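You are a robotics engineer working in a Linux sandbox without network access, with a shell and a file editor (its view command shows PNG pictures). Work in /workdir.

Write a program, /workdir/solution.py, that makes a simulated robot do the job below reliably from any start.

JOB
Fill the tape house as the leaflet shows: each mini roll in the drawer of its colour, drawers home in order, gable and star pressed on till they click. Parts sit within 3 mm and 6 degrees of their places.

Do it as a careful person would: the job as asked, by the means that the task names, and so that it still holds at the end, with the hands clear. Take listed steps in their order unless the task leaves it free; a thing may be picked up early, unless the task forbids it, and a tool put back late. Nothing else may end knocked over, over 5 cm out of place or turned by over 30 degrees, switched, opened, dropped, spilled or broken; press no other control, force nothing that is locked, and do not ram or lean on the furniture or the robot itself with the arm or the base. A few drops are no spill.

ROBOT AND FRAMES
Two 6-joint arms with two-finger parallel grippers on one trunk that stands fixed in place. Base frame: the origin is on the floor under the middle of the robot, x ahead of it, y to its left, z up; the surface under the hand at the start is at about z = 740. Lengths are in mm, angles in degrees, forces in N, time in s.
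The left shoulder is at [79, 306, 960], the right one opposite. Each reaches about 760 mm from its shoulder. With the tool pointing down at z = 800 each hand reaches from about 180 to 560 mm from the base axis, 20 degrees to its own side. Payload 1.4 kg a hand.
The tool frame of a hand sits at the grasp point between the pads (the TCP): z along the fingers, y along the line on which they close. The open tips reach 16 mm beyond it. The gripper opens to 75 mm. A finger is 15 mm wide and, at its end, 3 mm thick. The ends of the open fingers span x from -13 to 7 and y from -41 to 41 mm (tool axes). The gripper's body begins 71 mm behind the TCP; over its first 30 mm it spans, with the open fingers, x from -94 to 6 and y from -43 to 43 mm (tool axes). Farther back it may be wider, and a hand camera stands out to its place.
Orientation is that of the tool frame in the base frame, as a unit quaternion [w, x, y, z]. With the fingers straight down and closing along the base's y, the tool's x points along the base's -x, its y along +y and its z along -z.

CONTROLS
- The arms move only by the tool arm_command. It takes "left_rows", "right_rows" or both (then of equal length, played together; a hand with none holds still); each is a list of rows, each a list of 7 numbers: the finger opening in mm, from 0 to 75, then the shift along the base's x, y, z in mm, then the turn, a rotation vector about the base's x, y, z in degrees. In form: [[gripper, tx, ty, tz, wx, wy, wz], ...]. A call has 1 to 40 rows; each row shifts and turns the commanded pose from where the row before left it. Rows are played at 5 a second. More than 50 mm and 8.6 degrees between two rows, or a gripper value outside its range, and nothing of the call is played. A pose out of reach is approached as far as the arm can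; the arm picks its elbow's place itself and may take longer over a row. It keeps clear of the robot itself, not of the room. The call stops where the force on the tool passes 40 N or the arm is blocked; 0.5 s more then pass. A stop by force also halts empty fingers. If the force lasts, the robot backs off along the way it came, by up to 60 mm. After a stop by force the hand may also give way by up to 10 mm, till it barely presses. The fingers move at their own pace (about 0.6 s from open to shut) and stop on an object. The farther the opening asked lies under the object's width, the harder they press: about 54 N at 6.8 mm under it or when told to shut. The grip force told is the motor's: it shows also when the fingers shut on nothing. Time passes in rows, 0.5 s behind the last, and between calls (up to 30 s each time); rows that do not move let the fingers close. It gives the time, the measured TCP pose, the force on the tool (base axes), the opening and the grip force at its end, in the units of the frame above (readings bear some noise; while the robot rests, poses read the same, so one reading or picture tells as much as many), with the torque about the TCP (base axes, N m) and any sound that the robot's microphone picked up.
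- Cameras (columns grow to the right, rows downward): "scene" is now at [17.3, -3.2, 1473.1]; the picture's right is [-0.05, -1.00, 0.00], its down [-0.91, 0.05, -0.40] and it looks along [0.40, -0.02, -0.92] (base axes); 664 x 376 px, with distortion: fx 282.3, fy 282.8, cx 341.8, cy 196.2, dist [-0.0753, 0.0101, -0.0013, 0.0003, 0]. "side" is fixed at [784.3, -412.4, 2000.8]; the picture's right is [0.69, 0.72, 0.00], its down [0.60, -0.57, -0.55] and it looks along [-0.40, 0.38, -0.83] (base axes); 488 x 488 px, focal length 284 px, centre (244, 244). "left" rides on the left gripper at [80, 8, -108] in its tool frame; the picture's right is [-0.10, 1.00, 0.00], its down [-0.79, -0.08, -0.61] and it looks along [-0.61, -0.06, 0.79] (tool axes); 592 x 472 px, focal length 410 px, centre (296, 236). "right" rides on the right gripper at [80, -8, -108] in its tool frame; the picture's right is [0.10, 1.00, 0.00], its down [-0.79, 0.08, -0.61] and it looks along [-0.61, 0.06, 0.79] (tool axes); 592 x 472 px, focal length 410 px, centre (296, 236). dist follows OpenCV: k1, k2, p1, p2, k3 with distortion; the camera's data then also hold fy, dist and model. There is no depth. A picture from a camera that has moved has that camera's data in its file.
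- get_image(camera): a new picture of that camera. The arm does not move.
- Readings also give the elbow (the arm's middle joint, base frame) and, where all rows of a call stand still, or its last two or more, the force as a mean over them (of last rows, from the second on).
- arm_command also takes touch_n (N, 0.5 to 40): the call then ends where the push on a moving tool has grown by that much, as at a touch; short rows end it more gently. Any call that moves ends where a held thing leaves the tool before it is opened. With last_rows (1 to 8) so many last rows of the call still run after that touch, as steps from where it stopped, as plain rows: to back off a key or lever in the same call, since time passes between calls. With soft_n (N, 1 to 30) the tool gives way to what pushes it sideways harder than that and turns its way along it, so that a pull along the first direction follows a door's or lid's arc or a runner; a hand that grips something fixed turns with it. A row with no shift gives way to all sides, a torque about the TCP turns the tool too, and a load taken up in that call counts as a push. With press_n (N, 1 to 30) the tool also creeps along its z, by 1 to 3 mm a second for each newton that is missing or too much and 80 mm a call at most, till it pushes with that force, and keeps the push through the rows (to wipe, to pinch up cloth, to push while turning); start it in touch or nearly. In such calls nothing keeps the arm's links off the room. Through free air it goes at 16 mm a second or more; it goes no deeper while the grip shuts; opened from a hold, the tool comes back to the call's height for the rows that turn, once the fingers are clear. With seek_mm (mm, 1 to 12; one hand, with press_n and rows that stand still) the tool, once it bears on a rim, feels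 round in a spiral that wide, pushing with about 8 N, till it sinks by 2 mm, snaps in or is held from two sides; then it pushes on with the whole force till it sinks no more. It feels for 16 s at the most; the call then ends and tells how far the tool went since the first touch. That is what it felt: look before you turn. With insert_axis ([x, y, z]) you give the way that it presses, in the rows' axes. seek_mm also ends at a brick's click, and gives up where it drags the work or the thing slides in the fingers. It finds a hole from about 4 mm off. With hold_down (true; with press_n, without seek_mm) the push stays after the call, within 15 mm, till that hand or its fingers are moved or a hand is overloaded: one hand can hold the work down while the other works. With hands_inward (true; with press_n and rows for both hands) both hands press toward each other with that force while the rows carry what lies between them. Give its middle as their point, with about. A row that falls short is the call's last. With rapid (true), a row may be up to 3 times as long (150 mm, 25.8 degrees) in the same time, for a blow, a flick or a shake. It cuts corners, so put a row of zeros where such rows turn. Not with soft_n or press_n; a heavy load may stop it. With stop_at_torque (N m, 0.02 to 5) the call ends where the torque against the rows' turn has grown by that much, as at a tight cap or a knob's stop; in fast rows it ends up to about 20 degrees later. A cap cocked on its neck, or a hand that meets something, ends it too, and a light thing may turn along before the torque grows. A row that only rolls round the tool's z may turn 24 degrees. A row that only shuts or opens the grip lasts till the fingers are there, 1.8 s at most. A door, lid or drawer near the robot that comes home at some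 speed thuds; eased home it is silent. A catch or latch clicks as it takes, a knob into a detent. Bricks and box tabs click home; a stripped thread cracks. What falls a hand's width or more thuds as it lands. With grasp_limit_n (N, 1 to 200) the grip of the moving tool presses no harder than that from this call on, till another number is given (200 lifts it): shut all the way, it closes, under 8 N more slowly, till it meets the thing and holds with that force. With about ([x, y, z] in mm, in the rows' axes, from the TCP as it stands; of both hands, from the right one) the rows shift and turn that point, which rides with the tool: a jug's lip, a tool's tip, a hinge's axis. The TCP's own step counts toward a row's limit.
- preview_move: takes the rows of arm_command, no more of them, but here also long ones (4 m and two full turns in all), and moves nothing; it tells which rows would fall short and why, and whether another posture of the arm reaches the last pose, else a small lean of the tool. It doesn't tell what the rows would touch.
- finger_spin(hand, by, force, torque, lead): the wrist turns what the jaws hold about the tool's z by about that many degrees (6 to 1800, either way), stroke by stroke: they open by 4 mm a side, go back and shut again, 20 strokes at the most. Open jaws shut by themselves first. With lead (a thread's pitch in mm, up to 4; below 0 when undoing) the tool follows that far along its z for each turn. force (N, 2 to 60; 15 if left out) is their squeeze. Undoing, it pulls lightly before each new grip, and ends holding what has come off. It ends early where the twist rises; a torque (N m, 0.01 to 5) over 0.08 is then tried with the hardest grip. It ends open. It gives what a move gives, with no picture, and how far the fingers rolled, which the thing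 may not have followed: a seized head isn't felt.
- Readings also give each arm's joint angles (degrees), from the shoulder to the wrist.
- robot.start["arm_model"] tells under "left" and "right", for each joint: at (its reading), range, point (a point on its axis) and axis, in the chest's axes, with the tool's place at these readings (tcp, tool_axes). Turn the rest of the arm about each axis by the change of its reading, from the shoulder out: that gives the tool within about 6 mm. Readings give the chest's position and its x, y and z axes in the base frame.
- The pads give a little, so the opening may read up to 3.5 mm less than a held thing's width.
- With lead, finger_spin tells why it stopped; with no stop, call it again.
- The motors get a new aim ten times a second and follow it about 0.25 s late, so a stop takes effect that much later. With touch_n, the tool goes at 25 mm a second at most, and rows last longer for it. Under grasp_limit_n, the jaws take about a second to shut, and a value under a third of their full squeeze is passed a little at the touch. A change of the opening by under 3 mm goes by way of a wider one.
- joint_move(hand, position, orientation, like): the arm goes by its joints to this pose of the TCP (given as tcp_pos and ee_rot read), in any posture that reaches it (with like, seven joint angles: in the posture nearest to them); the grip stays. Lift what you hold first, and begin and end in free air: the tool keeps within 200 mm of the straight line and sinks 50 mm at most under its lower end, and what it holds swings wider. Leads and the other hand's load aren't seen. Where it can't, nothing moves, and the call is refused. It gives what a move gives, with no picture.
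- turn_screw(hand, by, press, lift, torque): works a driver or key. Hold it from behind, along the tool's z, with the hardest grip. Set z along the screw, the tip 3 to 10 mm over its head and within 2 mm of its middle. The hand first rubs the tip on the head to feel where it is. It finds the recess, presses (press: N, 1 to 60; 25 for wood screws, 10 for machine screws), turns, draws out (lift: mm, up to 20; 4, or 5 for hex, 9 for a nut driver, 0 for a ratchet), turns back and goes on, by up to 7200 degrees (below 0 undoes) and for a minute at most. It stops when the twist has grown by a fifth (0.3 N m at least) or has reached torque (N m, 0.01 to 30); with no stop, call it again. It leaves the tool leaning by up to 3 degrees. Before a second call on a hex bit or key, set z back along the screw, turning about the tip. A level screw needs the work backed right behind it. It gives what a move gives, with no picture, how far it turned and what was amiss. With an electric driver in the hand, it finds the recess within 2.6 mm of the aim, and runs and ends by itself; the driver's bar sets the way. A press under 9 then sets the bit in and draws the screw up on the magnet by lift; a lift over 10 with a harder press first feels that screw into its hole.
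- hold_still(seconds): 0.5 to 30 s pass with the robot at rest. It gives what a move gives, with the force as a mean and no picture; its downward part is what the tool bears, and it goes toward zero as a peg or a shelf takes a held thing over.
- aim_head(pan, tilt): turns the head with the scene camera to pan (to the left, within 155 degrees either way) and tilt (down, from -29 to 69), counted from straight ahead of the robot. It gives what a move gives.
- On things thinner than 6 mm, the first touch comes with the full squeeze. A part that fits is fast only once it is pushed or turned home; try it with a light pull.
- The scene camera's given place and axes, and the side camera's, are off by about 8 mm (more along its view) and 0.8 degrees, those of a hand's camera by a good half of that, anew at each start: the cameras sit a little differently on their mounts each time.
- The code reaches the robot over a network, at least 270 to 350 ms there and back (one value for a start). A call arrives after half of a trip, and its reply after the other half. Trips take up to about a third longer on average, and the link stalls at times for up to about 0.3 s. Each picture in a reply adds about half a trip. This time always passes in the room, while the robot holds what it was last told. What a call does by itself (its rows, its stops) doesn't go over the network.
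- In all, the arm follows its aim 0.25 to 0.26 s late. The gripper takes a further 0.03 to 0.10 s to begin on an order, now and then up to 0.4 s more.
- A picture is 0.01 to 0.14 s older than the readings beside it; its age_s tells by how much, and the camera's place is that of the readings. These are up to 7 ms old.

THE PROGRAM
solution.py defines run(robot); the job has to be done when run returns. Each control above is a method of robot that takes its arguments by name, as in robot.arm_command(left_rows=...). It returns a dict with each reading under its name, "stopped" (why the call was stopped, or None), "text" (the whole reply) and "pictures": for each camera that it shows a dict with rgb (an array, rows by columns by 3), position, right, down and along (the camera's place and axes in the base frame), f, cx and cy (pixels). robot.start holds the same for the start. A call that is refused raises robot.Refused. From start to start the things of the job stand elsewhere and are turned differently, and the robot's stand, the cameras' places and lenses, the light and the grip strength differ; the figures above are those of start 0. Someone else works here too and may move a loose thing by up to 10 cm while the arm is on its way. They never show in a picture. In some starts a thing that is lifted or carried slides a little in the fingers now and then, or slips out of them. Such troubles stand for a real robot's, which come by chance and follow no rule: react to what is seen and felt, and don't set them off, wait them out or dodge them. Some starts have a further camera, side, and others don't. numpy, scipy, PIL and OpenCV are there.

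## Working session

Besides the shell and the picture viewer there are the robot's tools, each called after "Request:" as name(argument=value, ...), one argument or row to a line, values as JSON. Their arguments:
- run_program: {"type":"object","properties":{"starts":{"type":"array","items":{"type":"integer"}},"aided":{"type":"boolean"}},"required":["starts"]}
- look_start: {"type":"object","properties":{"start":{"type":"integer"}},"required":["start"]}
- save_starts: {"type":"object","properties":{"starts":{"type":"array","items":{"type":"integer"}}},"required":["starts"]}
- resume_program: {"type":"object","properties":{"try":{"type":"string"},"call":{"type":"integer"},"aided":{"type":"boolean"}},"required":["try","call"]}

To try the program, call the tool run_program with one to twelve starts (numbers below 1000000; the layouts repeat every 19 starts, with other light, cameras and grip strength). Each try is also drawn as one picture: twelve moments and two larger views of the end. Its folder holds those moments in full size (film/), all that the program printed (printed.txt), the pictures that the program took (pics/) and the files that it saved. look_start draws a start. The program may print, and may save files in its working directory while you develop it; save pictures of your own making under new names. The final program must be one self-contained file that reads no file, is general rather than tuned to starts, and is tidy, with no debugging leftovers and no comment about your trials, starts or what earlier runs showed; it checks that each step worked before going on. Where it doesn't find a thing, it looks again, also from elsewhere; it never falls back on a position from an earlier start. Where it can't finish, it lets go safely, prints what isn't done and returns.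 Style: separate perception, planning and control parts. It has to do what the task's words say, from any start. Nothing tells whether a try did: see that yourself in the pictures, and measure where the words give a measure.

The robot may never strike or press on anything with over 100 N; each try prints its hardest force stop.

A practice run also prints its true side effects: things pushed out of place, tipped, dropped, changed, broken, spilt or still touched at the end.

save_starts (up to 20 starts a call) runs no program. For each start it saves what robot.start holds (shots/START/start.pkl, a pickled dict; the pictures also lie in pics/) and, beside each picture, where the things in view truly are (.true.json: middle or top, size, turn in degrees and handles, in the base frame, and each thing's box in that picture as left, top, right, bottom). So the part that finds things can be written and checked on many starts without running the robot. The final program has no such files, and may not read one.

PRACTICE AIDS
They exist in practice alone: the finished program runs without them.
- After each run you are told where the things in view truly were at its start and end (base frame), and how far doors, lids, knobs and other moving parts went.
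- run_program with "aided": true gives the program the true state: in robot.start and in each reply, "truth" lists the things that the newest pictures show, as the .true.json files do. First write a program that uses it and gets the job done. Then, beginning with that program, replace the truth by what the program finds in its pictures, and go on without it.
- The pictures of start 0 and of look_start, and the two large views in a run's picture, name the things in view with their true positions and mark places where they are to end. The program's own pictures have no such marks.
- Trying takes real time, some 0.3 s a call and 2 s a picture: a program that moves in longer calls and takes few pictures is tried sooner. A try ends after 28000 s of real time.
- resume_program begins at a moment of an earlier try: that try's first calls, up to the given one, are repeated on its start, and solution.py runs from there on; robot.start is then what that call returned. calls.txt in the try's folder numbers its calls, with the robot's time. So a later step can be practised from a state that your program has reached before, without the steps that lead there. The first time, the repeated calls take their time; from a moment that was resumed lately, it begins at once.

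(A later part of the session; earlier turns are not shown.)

Request:
run_program(
  starts=[2,3,10],
  aided=true,
)

```text
start 2: the program ran to its end; ended at 109 s after 78 calls; force stops 0; side effects: none; picture: runs/005_start2/film.png
truly, at the start (base frame, mm): plywood house middle [493.0, -89.0, 787.0], turned -90.0 degrees; little drawer middle [753.0, -357.0, 753.0], turned 167.0 degrees; mini roll middle [352.0, 157.0, 747.0], turned 130.0 degrees; little drawer middle [513.0, 98.0, 753.0], turned 73.0 degrees; mini roll middle [556.0, -425.0, 747.0], turned 24.0 degrees; little drawer middle [539.0, -305.0, 753.0], turned -44.0 degrees; mini roll middle [458.0, 399.0, 747.0], turned -55.0 degrees; little drawer middle [752.0, 283.0, 753.0], turned -164.0 degrees; mini roll middle [463.0, 288.0, 747.0], turned -58.0 degrees; little drawer middle [334.0, -389.0, 753.0], turned -37.0 degrees; mini roll middle [591.0, -82.0, 747.0], turned -48.0 degrees; little drawer middle [349.0, 19.0, 753.0], turned 64.0 degrees; mini roll middle [393.0, 92.0, 747.0], turned 29.0 degrees; little drawer middle [545.0, 323.0, 753.0], turned -34.0 degrees; mini roll middle [306.0, -158.0, 747.0], turned 19.0 degrees; little drawer middle [603.0, -558.0, 753.0], turned -18.0 degrees
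truly, at the end (base frame, mm): plywood house middle [455.0, -145.0, 787.0], turned -90.0 degrees; little drawer middle [753.0, -357.0, 753.0], turned 167.0 degrees; mini roll middle [352.0, 157.0, 747.0], turned 130.0 degrees; little drawer middle [513.0, 98.0, 753.0], turned 73.0 degrees; mini roll middle [556.0, -425.0, 747.0], turned 24.0 degrees; little drawer middle [539.0, -305.0, 753.0], turned -44.0 degrees; mini roll middle [458.0, 399.0, 747.0], turned -55.0 degrees; little drawer middle [752.0, 283.0, 753.0], turned -164.0 degrees; mini roll middle [463.0, 288.0, 747.0], turned -58.0 degrees; little drawer middle [334.0, -389.0, 753.0], turned -37.0 degrees; mini roll middle [591.0, -82.0, 747.0], turned -48.0 degrees; little drawer middle [349.0, 19.0, 753.0], turned 64.0 degrees; mini roll middle [393.0, 92.0, 747.0], turned 29.0 degrees; little drawer middle [545.0, 323.0, 753.0], turned -34.0 degrees; mini roll middle [306.0, -158.0, 747.0], turned 19.0 degrees; little drawer middle [603.0, -558.0, 753.0], turned -18.0 degrees
38

start 3: the program ran to its end; ended at 121 s after 78 calls; force stops 0; side effects: none; picture: runs/005_start3/film.png
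truly, at the start (base frame, mm): plywood house middle [440.0, 14.0, 787.0], turned 0.0 degrees; little drawer middle [598.0, -319.0, 753.0], turned 40.0 degrees; mini roll middle [475.0, 264.0, 747.0], turned 91.0 degrees; little drawer middle [526.0, 401.0, 753.0], turned 1.0 degrees; mini roll middle [447.0, -563.0, 747.0], turned -155.0 degrees; little drawer middle [385.0, -387.0, 753.0], turned -95.0 degrees; mini roll middle [647.0, 120.0, 747.0], turned -176.0 degrees; little drawer middle [307.0, 119.0, 753.0], turned 31.0 degrees; mini roll middle [415.0, 128.0, 747.0], turned -56.0 degrees; little drawer middle [574.0, -487.0, 753.0], turned 49.0 degrees; mini roll middle [623.0, -84.0, 747.0], turned -158.0 degrees; little drawer middle [753.0, 184.0, 753.0], turned -86.0 degrees; mini roll middle [534.0, 228.0, 747.0], turned 27.0 degrees; little drawer middle [270.0, 358.0, 753.0], turned -51.0 degrees; mini roll middle [694.0, -363.0, 747.0], turned -4.0 degrees; little drawer middle [329.0, -239.0, 753.0], turned -83.0 degrees
truly, at the end (base frame, mm): plywood house middle [440.0, 14.0, 787.0], turned 0.0 degrees; little drawer middle [598.0, -319.0, 753.0], turned 40.0 degrees; mini roll middle [475.0, 264.0, 747.0], turned 91.0 degrees; little drawer middle [526.0, 401.0, 753.0], turned 1.0 degrees; little drawer middle [385.0, -387.0, 753.0], turned -95.0 degrees; mini roll middle [647.0, 120.0, 747.0], turned -176.0 degrees; little drawer middle [307.0, 119.0, 753.0], turned 31.0 degrees; mini roll middle [415.0, 128.0, 747.0], turned -56.0 degrees; little drawer middle [574.0, -487.0, 753.0], turned 49.0 degrees; mini roll middle [623.0, -84.0, 747.0], turned -158.0 degrees; little drawer middle [753.0, 184.0, 753.0], turned -86.0 degrees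; mini roll middle [534.0, 228.0, 747.0], turned 27.0 degrees; little drawer middle [270.0, 358.0, 753.0], turned -51.0 degrees; mini roll middle [694.0, -363.0, 747.0], turned -4.0 degrees; little drawer middle [329.0, -239.0, 753.0], turned -83.0 degrees; mini roll middle [507.0, -94.0, 747.0], turned 116.0 degrees
38

start 10: the program ran to its end; ended at 128 s after 78 calls; force stops 0; side effects: none; picture: runs/005_start10/film.png
truly, at the start (base frame, mm): plywood house middle [384.0, 7.0, 787.0], turned 97.0 degrees; little drawer middle [517.0, -106.0, 753.0], turned -99.0 degrees; mini roll middle [406.0, 275.0, 747.0], turned 115.0 degrees; little drawer middle [440.0, 431.0, 753.0], turned -175.0 degrees; mini roll middle [479.0, -313.0, 747.0], turned 139.0 degrees; little drawer middle [585.0, -269.0, 753.0], turned 97.0 degrees; mini roll middle [629.0, 322.0, 747.0], turned -79.0 degrees; little drawer middle [677.0, 126.0, 753.0], turned -115.0 degrees; mini roll middle [532.0, 135.0, 747.0], turned 154.0 degrees; little drawer middle [659.0, -385.0, 753.0], turned 22.0 degrees; mini roll middle [688.0, -145.0, 747.0], turned -11.0 degrees; little drawer middle [509.0, 242.0, 753.0], turned -33.0 degrees; mini roll middle [499.0, 542.0, 747.0], turned 149.0 degrees; little drawer middle [526.0, 362.0, 753.0], turned -179.0 degrees; mini roll middle [653.0, 14.0, 747.0], turned 146.0 degrees; little drawer middle [386.0, -233.0, 753.0], turned -47.0 degrees
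truly, at the end (base frame, mm): plywood house middle [384.0, 7.0, 787.0], turned 97.0 degrees; little drawer middle [517.0, -106.0, 753.0], turned -99.0 degrees; mini roll middle [406.0, 275.0, 747.0], turned 115.0 degrees; little drawer middle [440.0, 431.0, 753.0], turned -175.0 degrees; mini roll middle [479.0, -313.0, 747.0], turned 139.0 degrees; little drawer middle [585.0, -269.0, 753.0], turned 97.0 degrees; mini roll middle [629.0, 322.0, 747.0], turned -79.0 degrees; little drawer middle [677.0, 126.0, 753.0], turned -115.0 degrees; mini roll middle [532.0, 135.0, 747.0], turned 154.0 degrees; little drawer middle [659.0, -385.0, 753.0], turned 22.0 degrees; mini roll middle [688.0, -145.0, 747.0], turned -11.0 degrees; little drawer middle [509.0, 242.0, 753.0], turned -33.0 degrees; mini roll middle [499.0, 542.0, 747.0], turned 149.0 degrees; little drawer middle [526.0, 362.0, 753.0], turned -179.0 degrees; mini roll middle [653.0, 14.0, 747.0], turned 146.0 degrees; little drawer middle [386.0, -233.0, 753.0], turned -47.0 degrees
38
```

```bash
cd /workdir && python3 dev/mont.py 4 0.8 1 $(ls runs/005_start3/pics/0*_left.png | sed -n '2p;4p;7p;10p;13p;16p;18p');  cp v/a.png v/b.png; python3 dev/mont.py 4 0.8 1 $(ls runs/005_start3/pics/0*_left.png | sed -n '2p;4p;10p;16p') $(ls runs/005_start3/pics/*_right.png | sed -n '3p;6p;11p;17p') $(ls runs/005_start10/pics/*_left.png | sed -n '3p;11p;17p;19p') $(ls runs/005_start2/pics/*_right.png | sed -n '4p;12p;17p;19p')
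```

```text
(no output)
```

View /workdir/v/a.png

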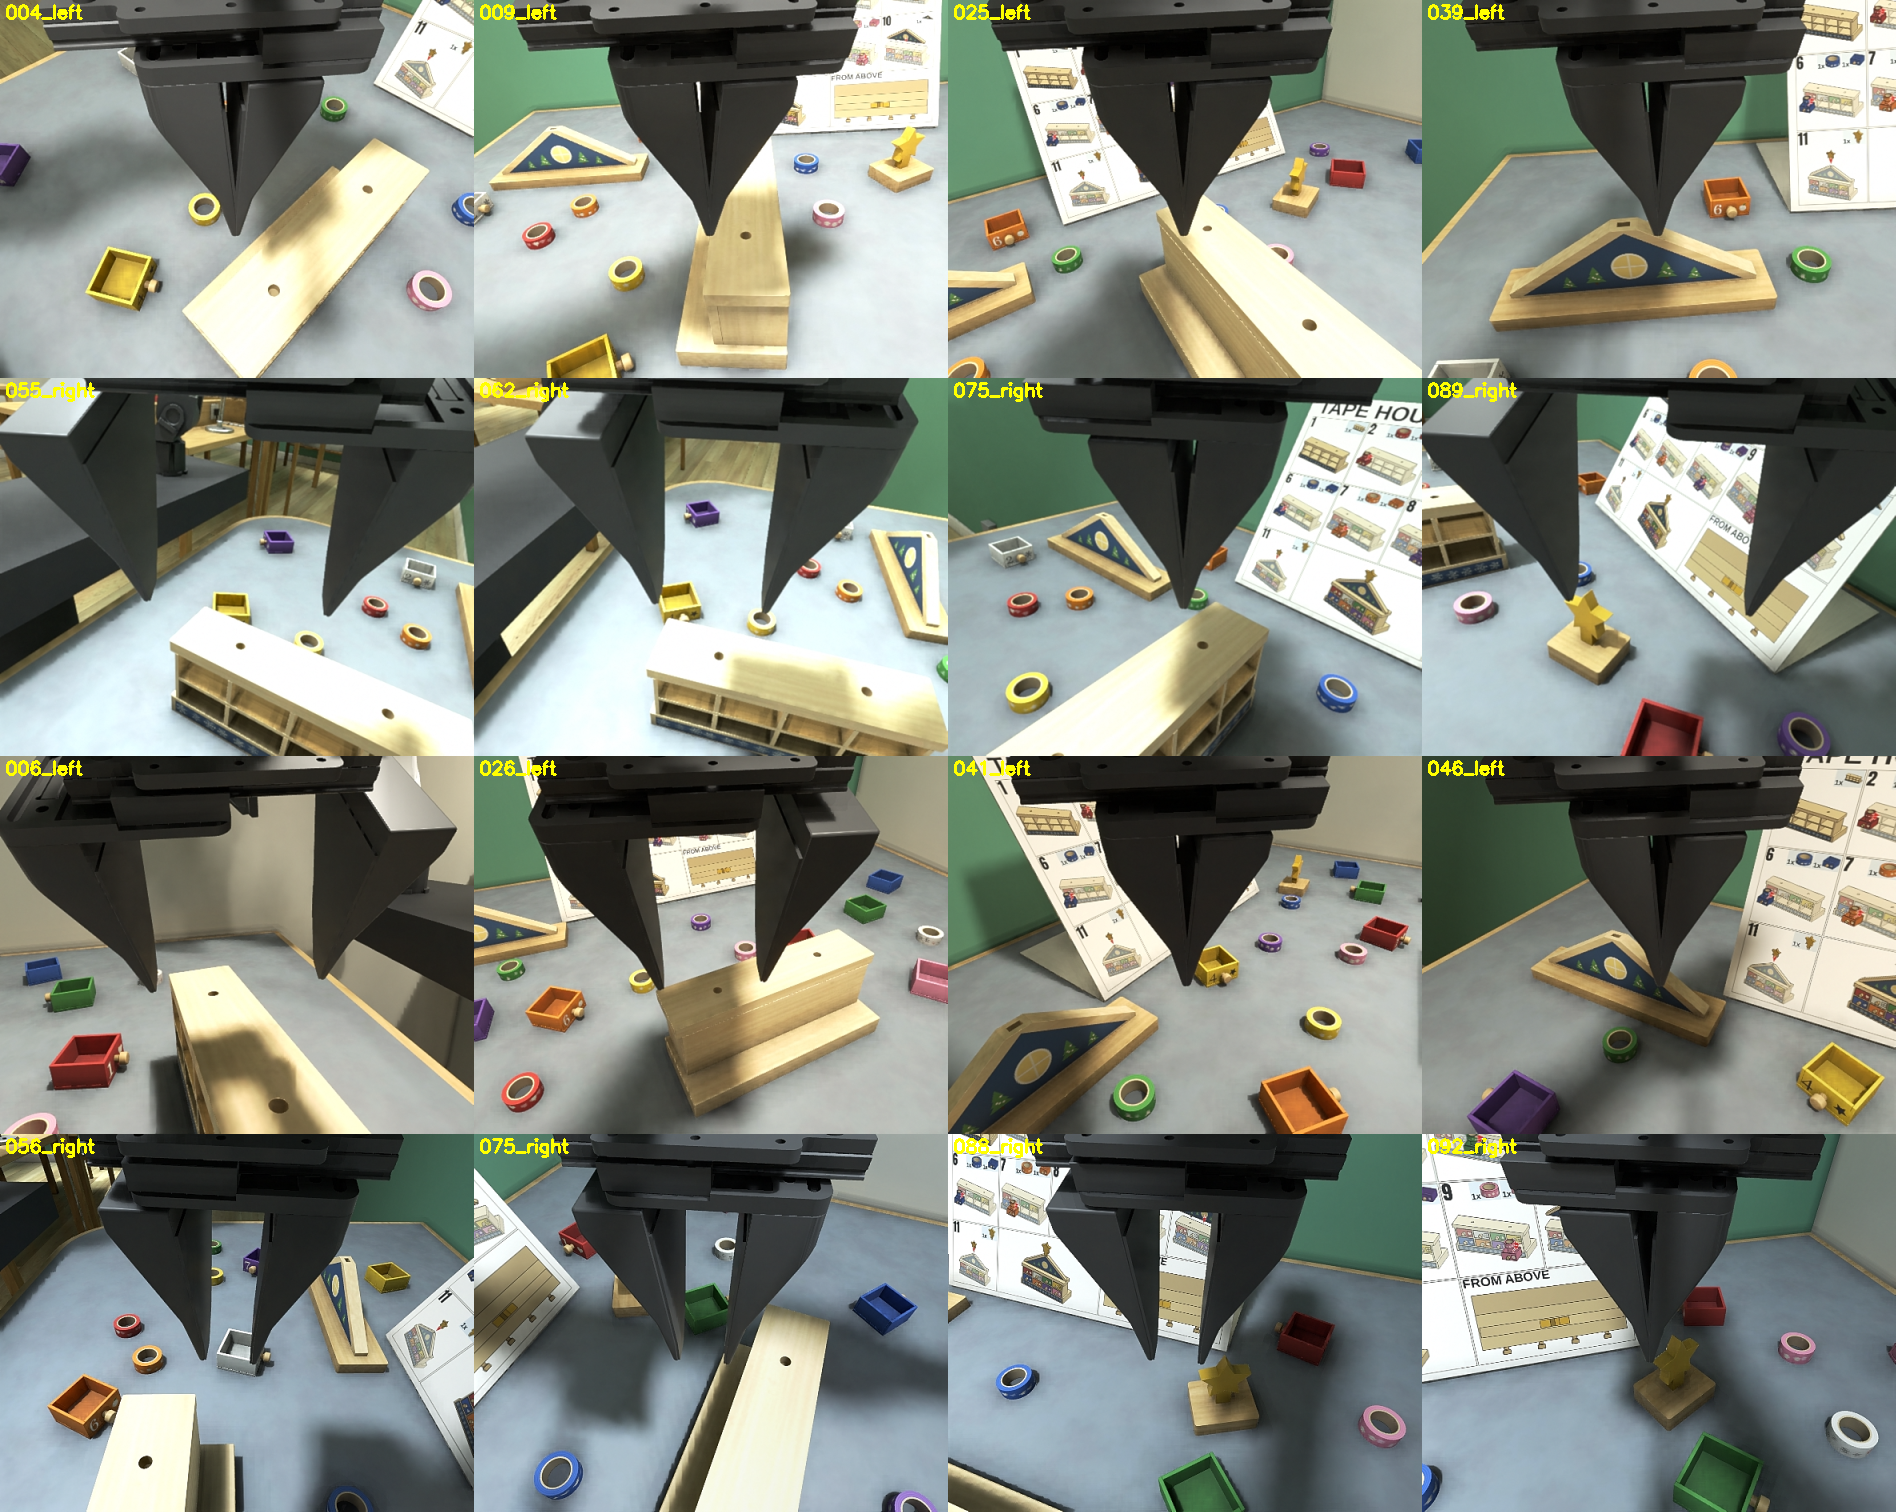

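```bash
mkdir -p /workdir/dev/src && cd /workdir && cat > dev/src/10_geometry.py <<'EOF'
# =============================================================================
# Geometry: poses are 4 x 4 matrices, lengths are in mm and angles in degrees
# =============================================================================

def pose(position=(0, 0, 0), rotation=None):
    matrix = np.eye(4)
    matrix[:3, 3] = position
    if rotation is not None:
        matrix[:3, :3] = rotation
    return matrix


def shift(x=0.0, y=0.0, z=0.0):
    return pose((x, y, z))


def turn(axis, angle):
    """A turn about the axis "x", "y" or "z"."""
    i, j = {"x": (1, 2), "y": (2, 0), "z": (0, 1)}[axis]
    matrix = np.eye(4)
    matrix[i, i] = matrix[j, j] = math.cos(math.radians(angle))
    matrix[j, i] = math.sin(math.radians(angle))
    matrix[i, j] = -matrix[j, i]
    return matrix


def upright(x, y, z, yaw):
    return shift(x, y, z) @ turn("z", yaw)


def yaw_of(matrix):
    return math.degrees(math.atan2(matrix[1, 0] - matrix[0, 1], matrix[0, 0] + matrix[1, 1]))


def lean_of(matrix):
    return math.degrees(math.acos(min(1.0, max(-1.0, matrix[2, 2]))))


def wrap(angle, period=360.0):
    return (angle + period / 2) % period - period / 2


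def inverse(matrix):
    return pose(-matrix[:3, :3].T @ matrix[:3, 3], matrix[:3, :3].T)


def carry(matrix, points):
    return np.asarray(points, float) @ matrix[:3, :3].T + matrix[:3, 3]


def from_step(step):
    """The pose of a shift (three numbers) and a rotation vector (three more)."""
    return pose(step[:3], cv2.Rodrigues(np.radians(np.asarray(step[3:], float)))[0])


def turn_vector(rotation):
    return Rotation.from_matrix(rotation).as_rotvec(degrees=True)


def to_step(matrix):
    return np.r_[matrix[:3, 3], turn_vector(matrix[:3, :3])]


def gap(a, b):
    """Level distance between the origins of two poses."""
    return float(np.hypot(*(a[:2, 3] - b[:2, 3])))


def box(x, y, z):
    return np.array(list(itertools.product(x, y, z)), float)


def prism(outline, axis, ends):
    """The corners of a convex outline drawn out along an axis (0, 1 or 2)."""
    return np.vstack([np.insert(np.array(outline, float), axis, end, axis=1) for end in ends])


def circle(radius, count, centre=(0, 0)):
    angles = np.arange(count) * 2 * np.pi / count
    return np.c_[np.cos(angles), np.sin(angles)] * radius + centre


def faces_of(corners):
    """The planes (normal, offset) that bound a convex solid."""
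    planes = ConvexHull(corners).equations
    return planes[np.unique(planes.round(3) + 0.0, axis=0, return_index=True)[1]]


class Solids:
    """A union of convex solids, each given by its corners."""

    def __init__(self, corners):
        self.corners = corners
        self.faces = [faces_of(c) for c in corners]
        most = max(len(f) for f in self.faces)
        self.planes = np.array([np.vstack([f] + [f[:1]] * (most - len(f))) for f in self.faces])

    def heights(self, points):
        flat = self.planes.reshape(-1, 4)
        return (flat[:, :3] @ points.T + flat[:, 3:]).reshape(*self.planes.shape[:2], len(points))

    def distance(self, points):
        """A lower bound of each point's distance; below zero inside."""
        return self.heights(points).max(axis=1).min(axis=0)

    def hides(self, points, eye, skin=0.15):
        """Whether the line of sight from each point to the eye passes through a solid."""
        start = self.heights(points) + skin
        slope = self.heights(eye[None]) + skin - start
        slope[np.abs(slope) < 1e-9] = 1e-9
        crossing = -start / slope
        enter = np.where(slope < 0, crossing, 0.0).max(axis=1).clip(0.0)
        leave = np.where(slope > 0, crossing, 1.0).min(axis=1).clip(None, 1.0)
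        return (enter < leave).any(axis=0)

    def creases(self, spacing):
        """Points on the true edges of the union, with the edges' directions."""
        points, directions = [], []
        around = circle(0.25, 24) @ turn("z", 4)[:2, :2]
        for corners, faces in zip(self.corners, self.faces):
            on = np.abs(corners @ faces[:, :3].T + faces[:, 3]) < 0.01
            for i, j in itertools.combinations(range(len(corners)), 2):
                shared = faces[on[i] & on[j], :3]
                if len(shared) != 2 or shared[0] @ shared[1] > 0.9:
                    continue
                spots, along = stroke(corners[i], corners[j], spacing)
                ring = around @ np.array([shared[0], np.cross(along[0], shared[0])])
                filled = self.distance((spots[:, None] + ring).reshape(-1, 3)) < 0
                filled = filled.reshape(len(spots), -1).mean(axis=1)
                keep = (np.abs(filled - 0.5) > 0.06) & (filled < 0.94)
                points.append(spots[keep])
                directions.append(along[keep])
        points, directions = np.vstack(points), np.vstack(directions)
        single = np.unique(points.round(1), axis=0, return_index=True)[1]
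        return points[single], directions[single]


def stroke(start, end, spacing):
    """Evenly spaced points on a straight line, with its direction."""
    start, span = np.array(start, float), np.subtract(end, start)
    length = np.linalg.norm(span)
    count = max(1, round(length / spacing))
    return start + np.outer((np.arange(count) + 0.5) / count, span), np.tile(span / length, (count, 1))


def outline_strokes(outline, axis, level, spacing):
    corners = prism(outline, axis, [level])
    return [stroke(a, b, spacing) for a, b in zip(corners, np.roll(corners, 1, axis=0))]


def ring_stroke(radius, centre, axis, level, count):
    return (prism(circle(radius, count, centre), axis, [level]),
            prism(circle(1, count)[:, ::-1] * (-1, 1), axis, [0]))


class Shape:
    """A rigid thing: solids that fill space, lines that show in pictures, and coloured patches."""

    def __init__(self, solids, spacing=None, round_solids=(), lines=(), patches=None):
        self.solids = Solids(list(solids) + list(round_solids))
        lines = list(lines) + ([Solids(list(solids)).creases(spacing)] if spacing else [])
        self.points, self.directions = (np.vstack(part) for part in zip(*lines))
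        self.patches = patches or {}
        self.corners = np.vstack(self.solids.corners)
        self.centre = (self.corners.min(axis=0) + self.corners.max(axis=0)) / 2
        self.radius = np.linalg.norm(self.corners - self.centre, axis=1).max()
EOF
cat > dev/src/00_head.py <<'EOF'
"""Fill the tape house: rolls into drawers, drawers home in order, then the gable and the star."""

import itertools
import math

import cv2
import numpy as np
from scipy.spatial import ConvexHull
from scipy.spatial.transform import Rotation
EOF
cat > dev/trk0.py <<'EOF'
FOCAL=409.5
class Picture:
    def __init__(s,data):
        s.rgb=np.asarray(data['rgb']);s.f=data['f'];s.centre=np.array([data['cx'],data['cy']])-.5
        s.told=pose(data['position'],np.array([data['right'],data['down'],data['along']]).T)
        s.told[:3,:3]=Rotation.from_matrix(s.told[:3,:3]).as_matrix()
        lg=np.log(cv2.GaussianBlur(s.rgb.astype(np.float32),(0,0),.7)+20)
        s.tone=lg@np.array([[.4,1.0,-.5],[.45,-1.0,-.5],[.15,0,1.0]],np.float32)
        s.gx=cv2.Scharr(s.tone,-1,1,0,scale=1/32);s.gy=cv2.Scharr(s.tone,-1,0,1,scale=1/32)
        s.free=np.ones(s.rgb.shape[:2],np.uint8);s.free[:3]=s.free[-3:]=0;s.free[:,:3]=s.free[:,-3:]=0
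    def pixels(s,P): return P[...,:2]/np.maximum(P[...,2:],1)*s.f+s.centre
    def is_free(s,u):
        i=np.rint(u).astype(int);return s.free[i[...,1].clip(0,471),i[...,0].clip(0,591)]>0
    def grain(s,sig):
        a=(s.gx**2).sum(2);b=(s.gy**2).sum(2);c=(s.gx*s.gy).sum(2);t=a+b+.03**2
        return cv2.GaussianBlur(np.dstack([(a-b)/t,2*c/t])*s.free[...,None],(0,0),sig)
    def lines(s,shape,T,idx):
        P=carry(T,shape.points[idx]);u=s.pixels(P);t=s.pixels(P+shape.directions[idx]@T[:3,:3].T*.1)-u
        L=np.linalg.norm(t,axis=1,keepdims=True)+1e-9
        return P,u,np.c_[-t[:,1],t[:,0]]/L,L[:,0]*P[:,2]/s.f*10
    def visible(s,shape,T,others=()):
        idx=np.arange(len(shape.points));P,u,n,fs=s.lines(shape,T,idx)
        idx=idx[(P[:,2]>20)&s.is_free(u)&(fs>.25)]
        idx=idx[~shape.solids.hides(shape.points[idx],inverse(T)[:3,3])]
        for sh,To in others:
            idx=idx[~sh.solids.hides(carry(inverse(To)@T,shape.points[idx]),inverse(To)[:3,3])]
        return idx
    def edges(s,u,n,reach):
        o=np.arange(-reach-1,reach+1.01,.5,dtype=np.float32)
        m=(u[:,None]+o[None,:,None]*n[:,None]).astype(np.float32)
        gx=cv2.remap(s.gx,m,None,cv2.INTER_CUBIC);gy=cv2.remap(s.gy,m,None,cv2.INTER_CUBIC)
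        nx,ny=n[:,0,None,None],n[:,1,None,None]
        a=np.linalg.norm(gx*nx+gy*ny,axis=2);b=np.linalg.norm(gy*nx-gx*ny,axis=2)
        c=a[:,1:-1];pk=(c>=a[:,:-2])&(c>a[:,2:])&(c>1.5*b[:,1:-1])&(c>.01)
        st=c**2/(c**2+.03**2)
        sc=pk*st*np.exp(-.5*(o[1:-1]/(.6*reach))**2)
        k=sc.argmax(1);r=np.arange(len(u))
        l,mid,h=a[r,k],a[r,k+1],a[r,k+2]
        off=o[k+1]+.25*((h-l)/np.maximum(2*mid-l-h,1e-9)).clip(-1,1)
        return off,st[r,k]*pk[r,k]
def jac(pic,P,n):
    # d(offset)/d(point in camera)
    g=np.c_[n,-(n*P[:,:2]).sum(1)/P[:,2]]*pic.f/P[:,2:]
    return g
EOF
cat > dev/shp0.py <<'EOF'
DD=dict(w=24.,d=24.,h=26.,wall=3.,floor=3.,kr=5.5,k0=30.,k1=36.,kz=13.,sr=3.5)
def mk_drawer(p):
    w,d,h,t,f=p['w'],p['d'],p['h'],p['wall'],p['floor']
    S=[box((-d,-d+t),(-w,w),(0,h)),box((d-t,d),(-w,w),(0,h)),box((-d+t,d-t),(-w,-w+t),(0,h)),box((-d+t,d-t),(w-t,w),(0,h)),box((-d+t,d-t),(-w+t,w-t),(0,f))]
    K=[prism(circle(p['kr']-.1,12,(0,p['kz'])),0,(-p['k1'],-p['k0'])),prism(circle(p['sr'],6,(0,p['kz'])),0,(-p['k0'],-d))]
    return Shape(S,4.3,K,[ring_stroke(p['kr'],(0,p['kz']),0,-p['k1'],12),ring_stroke(p['kr'],(0,p['kz']),0,-p['k0'],12)])
RD=dict(ro=17.5,rc=12.5,ri=11.,h=15.)
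def mk_roll(p):
    o=circle(p['ro'],16);i=circle(p['ri']+.2,16)
    S=[prism([o[k],o[k-1],i[k-1],i[k]],2,(0,p['h'])) for k in range(16)]
    return Shape([],None,S,[ring_stroke(r,(0,0),2,z,n) for r,z,n in((p['ro'],p['h'],32),(p['ro'],0,32),(p['rc'],p['h'],16),(p['ri'],p['h'],24),(p['ri'],0,16))])
HD=dict(bx0=-.5,bx1=82.,by=112.5,bz=18.,wy=109.5,pitch=53.5,cw=50.,ch=28.,z1=50.,back=54.,tx0=-4.,tx1=58.,ty=114.5,tz0=80.,tz1=94.,hx=27.,hy=56.,hr=3.5,pz0=2.,pz1=16.,py=109.)
def mk_house(p):
    g=p.get;pt,cw=p['pitch'],p['cw']/2
    S=[box((p['bx0'],p['bx1']),(-p['by'],p['by']),(0,p['bz'])),box((p['tx0'],p['tx1']),(-p['ty'],p['ty']),(p['tz0'],p['tz1']))]
    Z=(p['bz'],p['tz0']);e=[-p['wy']]+[c*pt+s*cw for c in(-1.5,-.5,.5,1.5) for s in(-1,1)]+[p['wy']]
    S+=[box((0,50),e[k:k+2],Z) for k in range(0,10,2)]+[box((50,p['back']),(-p['wy'],p['wy']),Z),box((0,50),(e[1],e[-2]),(p['bz']+p['ch'],p['z1']))]
    Ln=[ring_stroke(p['hr'],(p['hx'],s*p['hy']),2,p['tz1'],12) for s in(-1,1)]+outline_strokes([(-p['py'],p['pz0']),(p['py'],p['pz0']),(p['py'],p['pz1']),(-p['py'],p['pz1'])],0,p['bx0'],6.3)
    return Shape(S,6.3,(),Ln)
EOF
cat > dev/lib0.py <<'EOF'
import pickle,sys,time,glob
for f in('dev/src/00_head.py','dev/src/10_geometry.py','dev/trk0.py','dev/shp0.py'): exec(open('/workdir/'+f).read())
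np.set_printoptions(precision=1,suppress=True,linewidth=200)
def quat(q): return Rotation.from_quat(list(q[1:])+[q[0]]).as_matrix()
def finger(sg,w):
    P=[(7,0,16),(-5,0,16),(7,2,16),(-5,2,16)],[(7,0,-11),(-25,0,-11),(7,6.5,-11),(-25,6.5,-11)],[(7,0,-50),(-54,0,-50),(7,23,-50),(-54,23,-50)],[(7,0,-62),(-64,0,-62),(7,23,-62),(-64,23,-62)]
    return [(np.array(P[k]+P[k+1])+[0,w/2,0])*[1,sg,1] for k in range(3)]
def load(run):
    out=[]
    for k,d,a in pickle.load(open(run+'/log.pkl','rb')):
        if k!='look': continue
        h=a['cam'];p=Picture(d['pictures'][h]);st=a['state'];p.hand=h;p.q=np.delete(st[h+'_joint angles'],2);p.w=st[h+'_gripper_width'];p.truth=d.get('truth');p.st=st
        p.tool=pose(st[h+'_tcp_pos'],quat(st[h+'_ee_rot']))
        m=np.zeros((472,592),np.uint8)
        for S in finger(1,p.w)+finger(-1,p.w)+[box((-60,8),(-60,60),(-61,-100))]:
            cv2.fillConvexPoly(m,cv2.convexHull(p.pixels(carry(inverse(p.told)@p.tool,S)).astype(np.int32)),1)
        p.free[cv2.dilate(m,np.ones((31,31)))>0]=0
        out.append(p)
    return out
def tpose(t):
    T=upright(t['centre'][0],t['centre'][1],740,t['yaw']+90)
    return T@shift({'little drawer':6,'plywood house':-39}.get(t['name'],0))
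def draw(pic,items,sc=2,crop=None):
    im=cv2.resize(pic.rgb[...,::-1],None,fx=sc,fy=sc,interpolation=cv2.INTER_CUBIC)
    for sh,T in items:
        for u in pic.lines(sh,T,pic.visible(sh,T))[1]: cv2.circle(im,tuple(np.rint((u+.5)*sc-.5).astype(int)),1 if sc>2 else 0,(255,0,255),-1)
    if crop: im=im[int(crop[2]*sc):int(crop[3]*sc),int(crop[0]*sc):int(crop[1]*sc)]
    return im[::-1,::-1].copy()
def tile(ims,cols,name='v/a.png'):
    H=max(i.shape[0] for i in ims);W=max(i.shape[1] for i in ims)
    ims=[cv2.copyMakeBorder(i,0,H-i.shape[0],0,W-i.shape[1],0) for i in ims]
    while len(ims)%cols: ims.append(ims[0]*0)
    cv2.imwrite(name,np.vstack([np.hstack(ims[j:j+cols]) for j in range(0,len(ims),cols)]))
EOF
cat > dev/a3.py <<'EOF'
exec(open('dev/lib0.py').read())
SH={'little drawer':mk_drawer(DD),'mini roll':mk_roll(RD),'plywood house':mk_house(HD)}
def camfit(p,C0):
    items=[(SH[t['name']],tpose(t)) for t in p.truth if t['name'] in SH and 'house' not in t['name']]
    house=[(SH[t['name']],tpose(t)) for t in p.truth if 'house' in t['name']]
    G=p.grain(2.0);best=(-1,None)
    fr=p.free.copy();p.free[:]=1;p.free[:3]=p.free[-3:]=0;p.free[:,:3]=p.free[:,-3:]=0
    V=[(sh,T,p.visible(sh,inverse(C0)@T,[(a,inverse(C0)@b) for a,b in house])) for sh,T in items];p.free=fr
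    if sum(len(v[2]) for v in V)<200: return None
    W=np.vstack([carry(T,sh.points[i]) for sh,T,i in V])[::3];N=np.vstack([p.lines(sh,inverse(C0)@T,i)[2] for sh,T,i in V])[::3]
    n2=np.c_[N[:,0]**2-N[:,1]**2,2*N[:,0]*N[:,1]]
    rng=np.random.default_rng(0);mu=np.zeros(6);sg=np.array([4,4,6,2.5,2.5,2.5])
    X=mu+sg*rng.normal(size=(6000,6))
    for it in range(6):
        R=Rotation.from_rotvec(X[:,3:],degrees=True).as_matrix()
        u=p.pixels((carry(inverse(C0),W)[None]-X[:,None,:3])@R);i=np.rint(u).astype(int)
        sc=(G[i[...,1].clip(0,471),i[...,0].clip(0,591)]*n2).sum((1,2))
        top=X[np.argsort(-sc)[:20]];X=np.vstack([top,np.repeat(top,60,0)+sg*.35*.7**it*rng.normal(size=(1200,6))*[2,2,2,1,1,1]])
    C=C0@from_step(top[0])
    for reach in(4,4,3,3,2,2,2):
        H=np.diag(1/np.array([10,10,10,5,5,5.])**2);b=-H@to_step(inverse(C0)@C);n=0;sup=[]
        for sh,T in items:
            Tc=inverse(C)@T;i=p.visible(sh,Tc,[(a,inverse(C)@bb) for a,bb in house])
            if len(i)<20: continue
            P,u,nn,_=p.lines(sh,Tc,i);o,w=p.edges(u,nn,reach);g=jac(p,P,nn);J=-np.c_[g,np.cross(P,g)*np.pi/180]
            w=w/(1+(o/(.4*reach))**2)**2;H+=J.T@(J*w[:,None]);b+=J.T@(w*o);sup.append(w.mean())
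        C=C@from_step(np.linalg.solve(H,b))
    return C,len(sup),np.mean(sup) if sup else 0,H
if __name__=='__main__':
  for run in sys.argv[1:]:
    P=load(run);res=[]
    for p in P:
        r=camfit(p,p.told);res.append(r)
    pickle.dump(res,open(run+'/cam.pkl','wb'))
    if run==sys.argv[1]:
      for p,r in zip(P,res):
        if r: print(p.hand,p.q.round(),r[1],'%.2f'%r[2],r[0][:3,3]-p.told[:3,3],turn_vector(r[0][:3,:3]@p.told[:3,:3].T))
      tile([draw(p,[(SH[t['name']],inverse(r[0])@tpose(t)) for t in p.truth if t['name'] in SH],1.6) for p,r in list(zip(P,res))[4:8] if r],2)
EOF
time python3 dev/a3.py runs/004_start3
```

```text
left [-20.  11.  88.  81.  90.  -0.] 6 0.58 [ 4.8 -3.   9.2] [ 0.8  2.4 -1.2]
right [45. 11. 88. 81. 89.  0.] 3 0.36 [-2.9  2.7 -4.6] [ 1.3 -2.4  0.9]
left [ 5. 11. 88. 81. 90.  0.] 3 0.57 [ 6.7 -2.   9.6] [ 2.   2.1 -1.1]
right [15. 11. 88. 81. 90.  0.] 7 0.49 [-1.8  0.2 -4.5] [ 0.4 -2.8  1.1]
left [35. 11. 88. 81. 90.  0.] 8 0.54 [ 5.6 -0.1  9.1] [ 2.9  0.8 -1.2]
right [-15.  11.  88.  81.  90.   0.] 6 0.48 [ 0.3 -4.2  0.4] [-0.4 -2.1  1.2]
left [39. 43. 49. 86. 90.  0.] 4 0.59 [ 5.3 -0.   7. ] [ 3.   0.4 -1. ]
right [-19.  43.  49.  87.  90.  -0.] 4 0.55 [-1.9 -3.9 -3.4] [-0.5 -2.5  1.3]
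left [14. 43. 48. 86. 90. -2.] 6 0.57 [ 5.5 -0.1  8.2] [ 2.1  1.6 -1.3]
right [ 2. 43. 48. 87. 90.  1.] 3 0.55 [ 2.6 -0.5 -0.2] [-0.1 -1.9  0.7]
left [-8. 39. 58. 84. 90. -4.] 4 0.60 [ 7.8 -2.1  8.5] [ 1.   2.8 -1.4]
right [36. 39. 56. 84. 89.  5.] 4 0.52 [-0.6  5.5  0.5] [ 0.1 -2.2  1.2]
left [ -8.  26.  85.  70.  90. -59.] 4 0.55 [ 6.9 -4.7  7.9] [ 0.8  2.4 -1.5]
right [ 25.  28.  82.  71.  90. -51.] 3 0.51 [-4.6  6.9  4.7] [ 0.2 -2.1  0.9]
left [  2.  43.  52.  80.  75. -83.] 6 0.54 [2.7 0.4 5.2] [ 1.3  2.1 -1. ]
right [ -3.  50.  39.  88.  75. -78.] 4 0.43 [-3.1  0.8  0.9] [ 0.4 -2.9  0.8]
left [36. 19. 98. 59. 99. 59.] 5 0.57 [3.9 3.2 2.4] [ 3.3  1.3 -1. ]
right [-16.  16. 102.  53.  94.  27.] 4 0.54 [-3.2 -2.6 -1.2] [-0.7 -2.2  1.2]
left [  4. -10. 131.  36.  83. -21.] 8 0.46 [-0.  -0.9  6.7] [ 2.   2.1 -0.7]
right [ 34.  12. 106.  56.  99.  63.] 4 0.52 [-4.2  0.5 -3.2] [ 0.1 -2.5  0.9]
real	0m13.747s
user	0m11.958s
sys	0m1.791s
```

View /workdir/v/a.png

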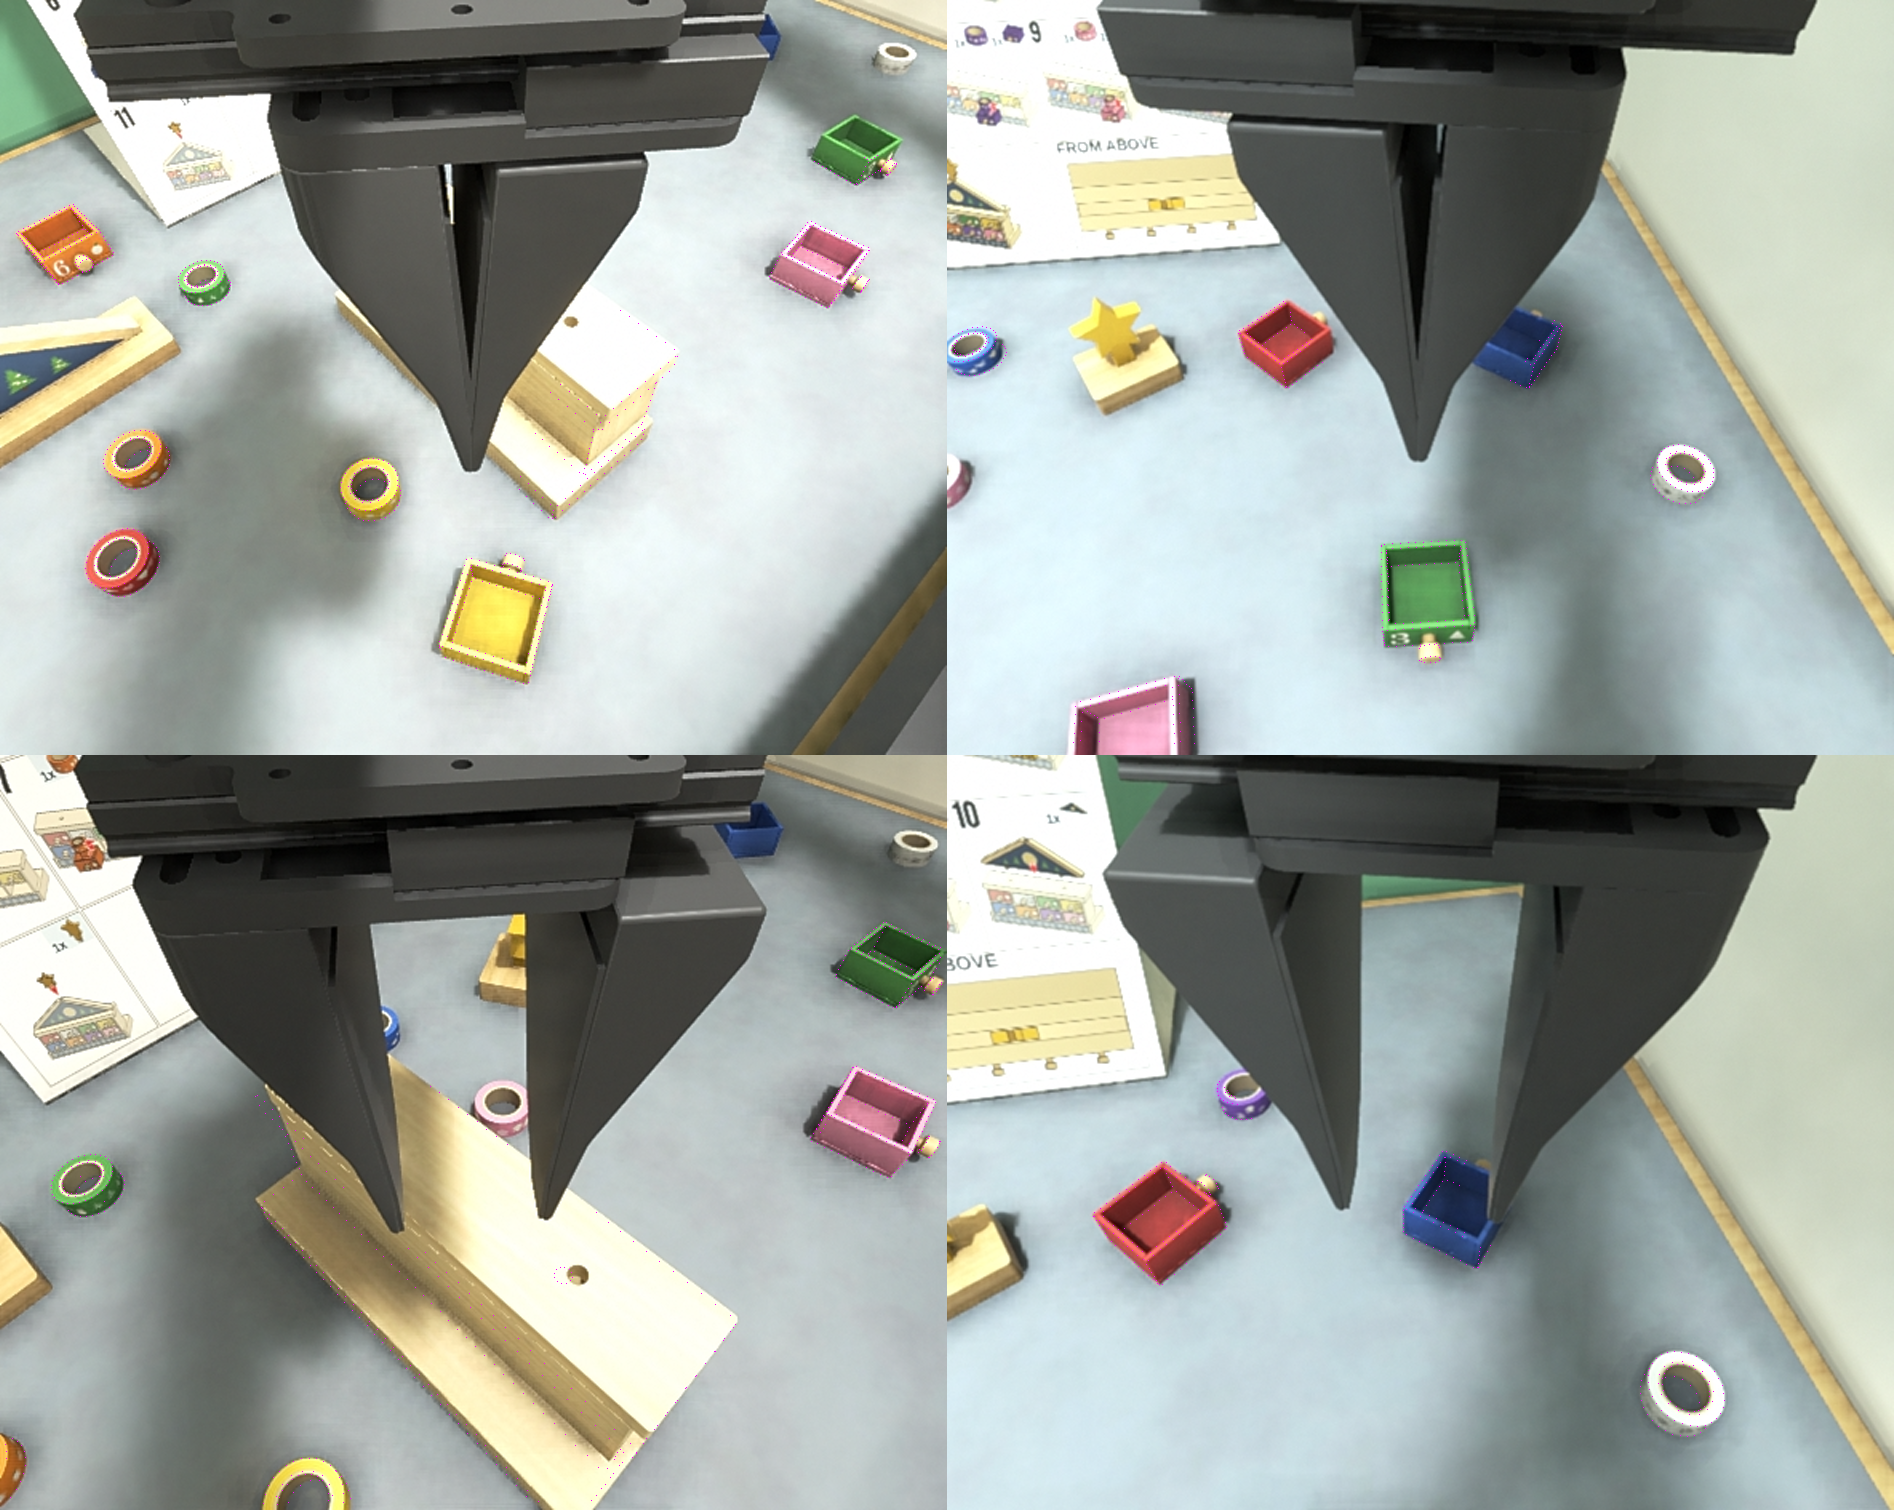

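```bash
cd /workdir && (python3 dev/a3.py runs/003_start2 runs/005_start2 runs/005_start3 runs/004_start0 runs/004_start1 >/dev/null & python3 dev/a3.py runs/005_start10 runs/004_start4 runs/004_start6 runs/004_start7 > /dev/null; wait); cat > dev/a4.py <<'EOF'
exec(open('dev/lib0.py').read())
from scipy.spatial import cKDTree
import scipy.sparse as sp, scipy.sparse.linalg as spl
def ba(P,cams,objs,MK,DIM,reaches=(3,3,2.5,2,2,2,1.5,1.5),dsig=2.):
    # objs: list per picture of (key,name,T0,sig); returns refined cams, poses
    keys={};T={};S={}
    for L in objs:
        for key,name,T0,sig in L:
            if key not in keys: keys[key]=len(keys);T[key]=T0.copy();S[key]=(T0,sig)
    dn=[(n,k) for n in DIM for k in DIM[n]];D0={n:dict(DIM[n]) for n in DIM};C0=[c.copy() for c in cams]
    nc,no=6*len(P),6*len(keys);N=nc+no+len(dn)
    for reach in reaches:
        SH={n:MK[n](DIM[n]) for n in MK};dP={}
        for n in DIM:
            o=[]
            for k in DIM[n]:
                s2=MK[n]({**DIM[n],k:DIM[n][k]+.02});d,i=cKDTree(s2.points).query(SH[n].points);o.append((s2.points[i]-SH[n].points)/.02*(d<.2)[:,None])
            dP[n]=np.array(o)
        H=np.zeros((N,N));b=np.zeros(N);rs={n:[] for n in MK}
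        for ci,(p,L) in enumerate(zip(P,objs)):
            Ci=inverse(cams[ci])
            for key,name,_,_ in L:
                sh=SH[name];Tc=Ci@T[key]
                if Tc[2,3]<50 or Tc[2,3]>520: continue
                i=p.visible(sh,Tc,[(SH[n2],Ci@T[k2]) for k2,n2,_,_ in L if k2!=key and np.linalg.norm(T[k2][:3,3]-T[key][:3,3])<250])
                if len(i)<25: continue
                Pc,u,nn,_=p.lines(sh,Tc,i);o,w=p.edges(u,nn,reach);g=jac(p,Pc,nn);go=g@Tc[:3,:3]
                w=w/(1+(o/(.4*reach))**2)**2
                if w.mean()<.2: continue
                rs[name].append(np.sqrt((w*o*o).sum()/w.sum()))
                J=np.c_[-g,-np.cross(Pc,g)*np.pi/180,go,np.cross(sh.points[i],go)*np.pi/180]
                ix=np.r_[6*ci+np.arange(6),nc+6*keys[key]+np.arange(6)]
                if name in DIM: J=np.c_[J,(dP[name][:,i]*go).sum(2).T];ix=np.r_[ix,[nc+no+j for j,x in enumerate(dn) if x[0]==name]]
                H[np.ix_(ix,ix)]+=J.T@(J*w[:,None]);b[ix]+=J.T@(w*o)
        Hc=[H[6*i:6*i+6,6*i:6*i+6].copy() for i in range(len(P))]
        e=np.concatenate([to_step(inverse(a)@c) for a,c in zip(C0,cams)]+[to_step(inverse(S[k][0])@T[k]) for k in keys]+[[DIM[n][k]-D0[n][k] for n,k in dn]])
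        W=1/np.concatenate([[8,8,8,2,2,2]]*len(P)+[S[k][1] for k in keys]+[[dsig]*len(dn)])**2
        x=np.linalg.solve(H+np.diag(W),b-W*e)
        cams=[c@from_step(x[6*i:6*i+6]) for i,c in enumerate(cams)]
        for k,j in keys.items(): T[k]=T[k]@from_step(x[nc+6*j:nc+6*j+6])
        for j,(n,k) in enumerate(dn): DIM[n][k]+=x[nc+no+j]
    print({n:(len(v),round(np.mean(v),2)) for n,v in rs.items() if v})
    return cams,T,Hc
MK={'little drawer':mk_drawer,'mini roll':mk_roll,'plywood house':mk_house}
def gather(runs):
    P=[];C=[];O=[]
    for run in runs:
        for p,r in zip(load(run),pickle.load(open(run+'/cam.pkl','rb'))):
            if r is None or r[2]<.38 or r[1]<3: continue
            p.run=run;P.append(p);C.append(r[0]);O.append([((run,tuple(t['centre'])),t['name'],tpose(t),[.15,.15,.01,.01,.01,.15] if 'house' not in t['name'] else [2,.15,.01,.01,.01,.15]) for t in p.truth if t['name'] in MK])
    return P,C,O
if __name__=='__main__':
    P,C,O=gather(['runs/003_start2','runs/005_start2','runs/005_start3','runs/005_start10']);print(len(P))
    HD.update(hx=23,hy=55,bx0=0);DIM={'little drawer':DD,'mini roll':RD,'plywood house':HD}
    C,T,Hc=ba(P,C,O,MK,DIM,(4,4,3,3,2.5,2,2,2,1.5,1.5))
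    for n in DIM: print({k:round(float(v),2) for k,v in DIM[n].items()})
    print([to_step(inverse(T0)@T[k]) for k,n,T0,_ in {o[0]:o for L in O for o in L}.values() if 'house' in n])
    pickle.dump((C,T,DIM),open('dev/ba1.pkl','wb'))
    SH={n:MK[n](DIM[n]) for n in MK}
    sel=sorted(range(len(P)),key=lambda i:-sum(len(P[i].visible(SH[n],inverse(C[i])@T[k])) for k,n,_,_ in O[i] if 'house' in n))
    tile([draw(P[i],[(SH[n],inverse(C[i])@T[k]) for k,n,_,_ in O[i]],2.2,(80,510,20,340)) for i in sel[:8:2]],2)
EOF
time python3 dev/a4.py
```

```text
104
{'little drawer': (192, np.float64(0.26)), 'mini roll': (203, np.float64(0.25)), 'plywood house': (75, np.float64(0.31))}
{'w': 23.92, 'd': 23.95, 'h': 24.93, 'wall': 3.01, 'floor': 3.83, 'kr': 5.55, 'k0': 29.29, 'k1': 35.7, 'kz': 12.51, 'sr': 3.5}
{'ro': 17.49, 'rc': 13.24, 'ri': 10.85, 'h': 14.09}
{'bx0': 0.59, 'bx1': 83.06, 'by': 113.88, 'bz': 20.05, 'wy': 109.4, 'pitch': 53.76, 'cw': 49.57, 'ch': 26.23, 'z1': 50.0, 'back': 54.71, 'tx0': -3.08, 'tx1': 59.76, 'ty': 114.55, 'tz0': 82.08, 'tz1': 93.59, 'hx': 23.91, 'hy': 54.38, 'hr': 2.13, 'pz0': 1.91, 'pz1': 16.45, 'py': 109.92}
[array([-1.7, -0. ,  0. , -0. ,  0. ,  0.1]), array([-0.8,  0. , -0. , -0. , -0. ,  0.2]), array([-0.8, -0.1, -0. , -0. , -0. ,  0.5]), array([-1.5, -0. ,  0. , -0. , -0. ,  0.4]), array([-0.9,  0.1, -0. ,  0. , -0. ,  0.2])]
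real	0m54.503s
user	0m52.265s
sys	0m1.527s
```

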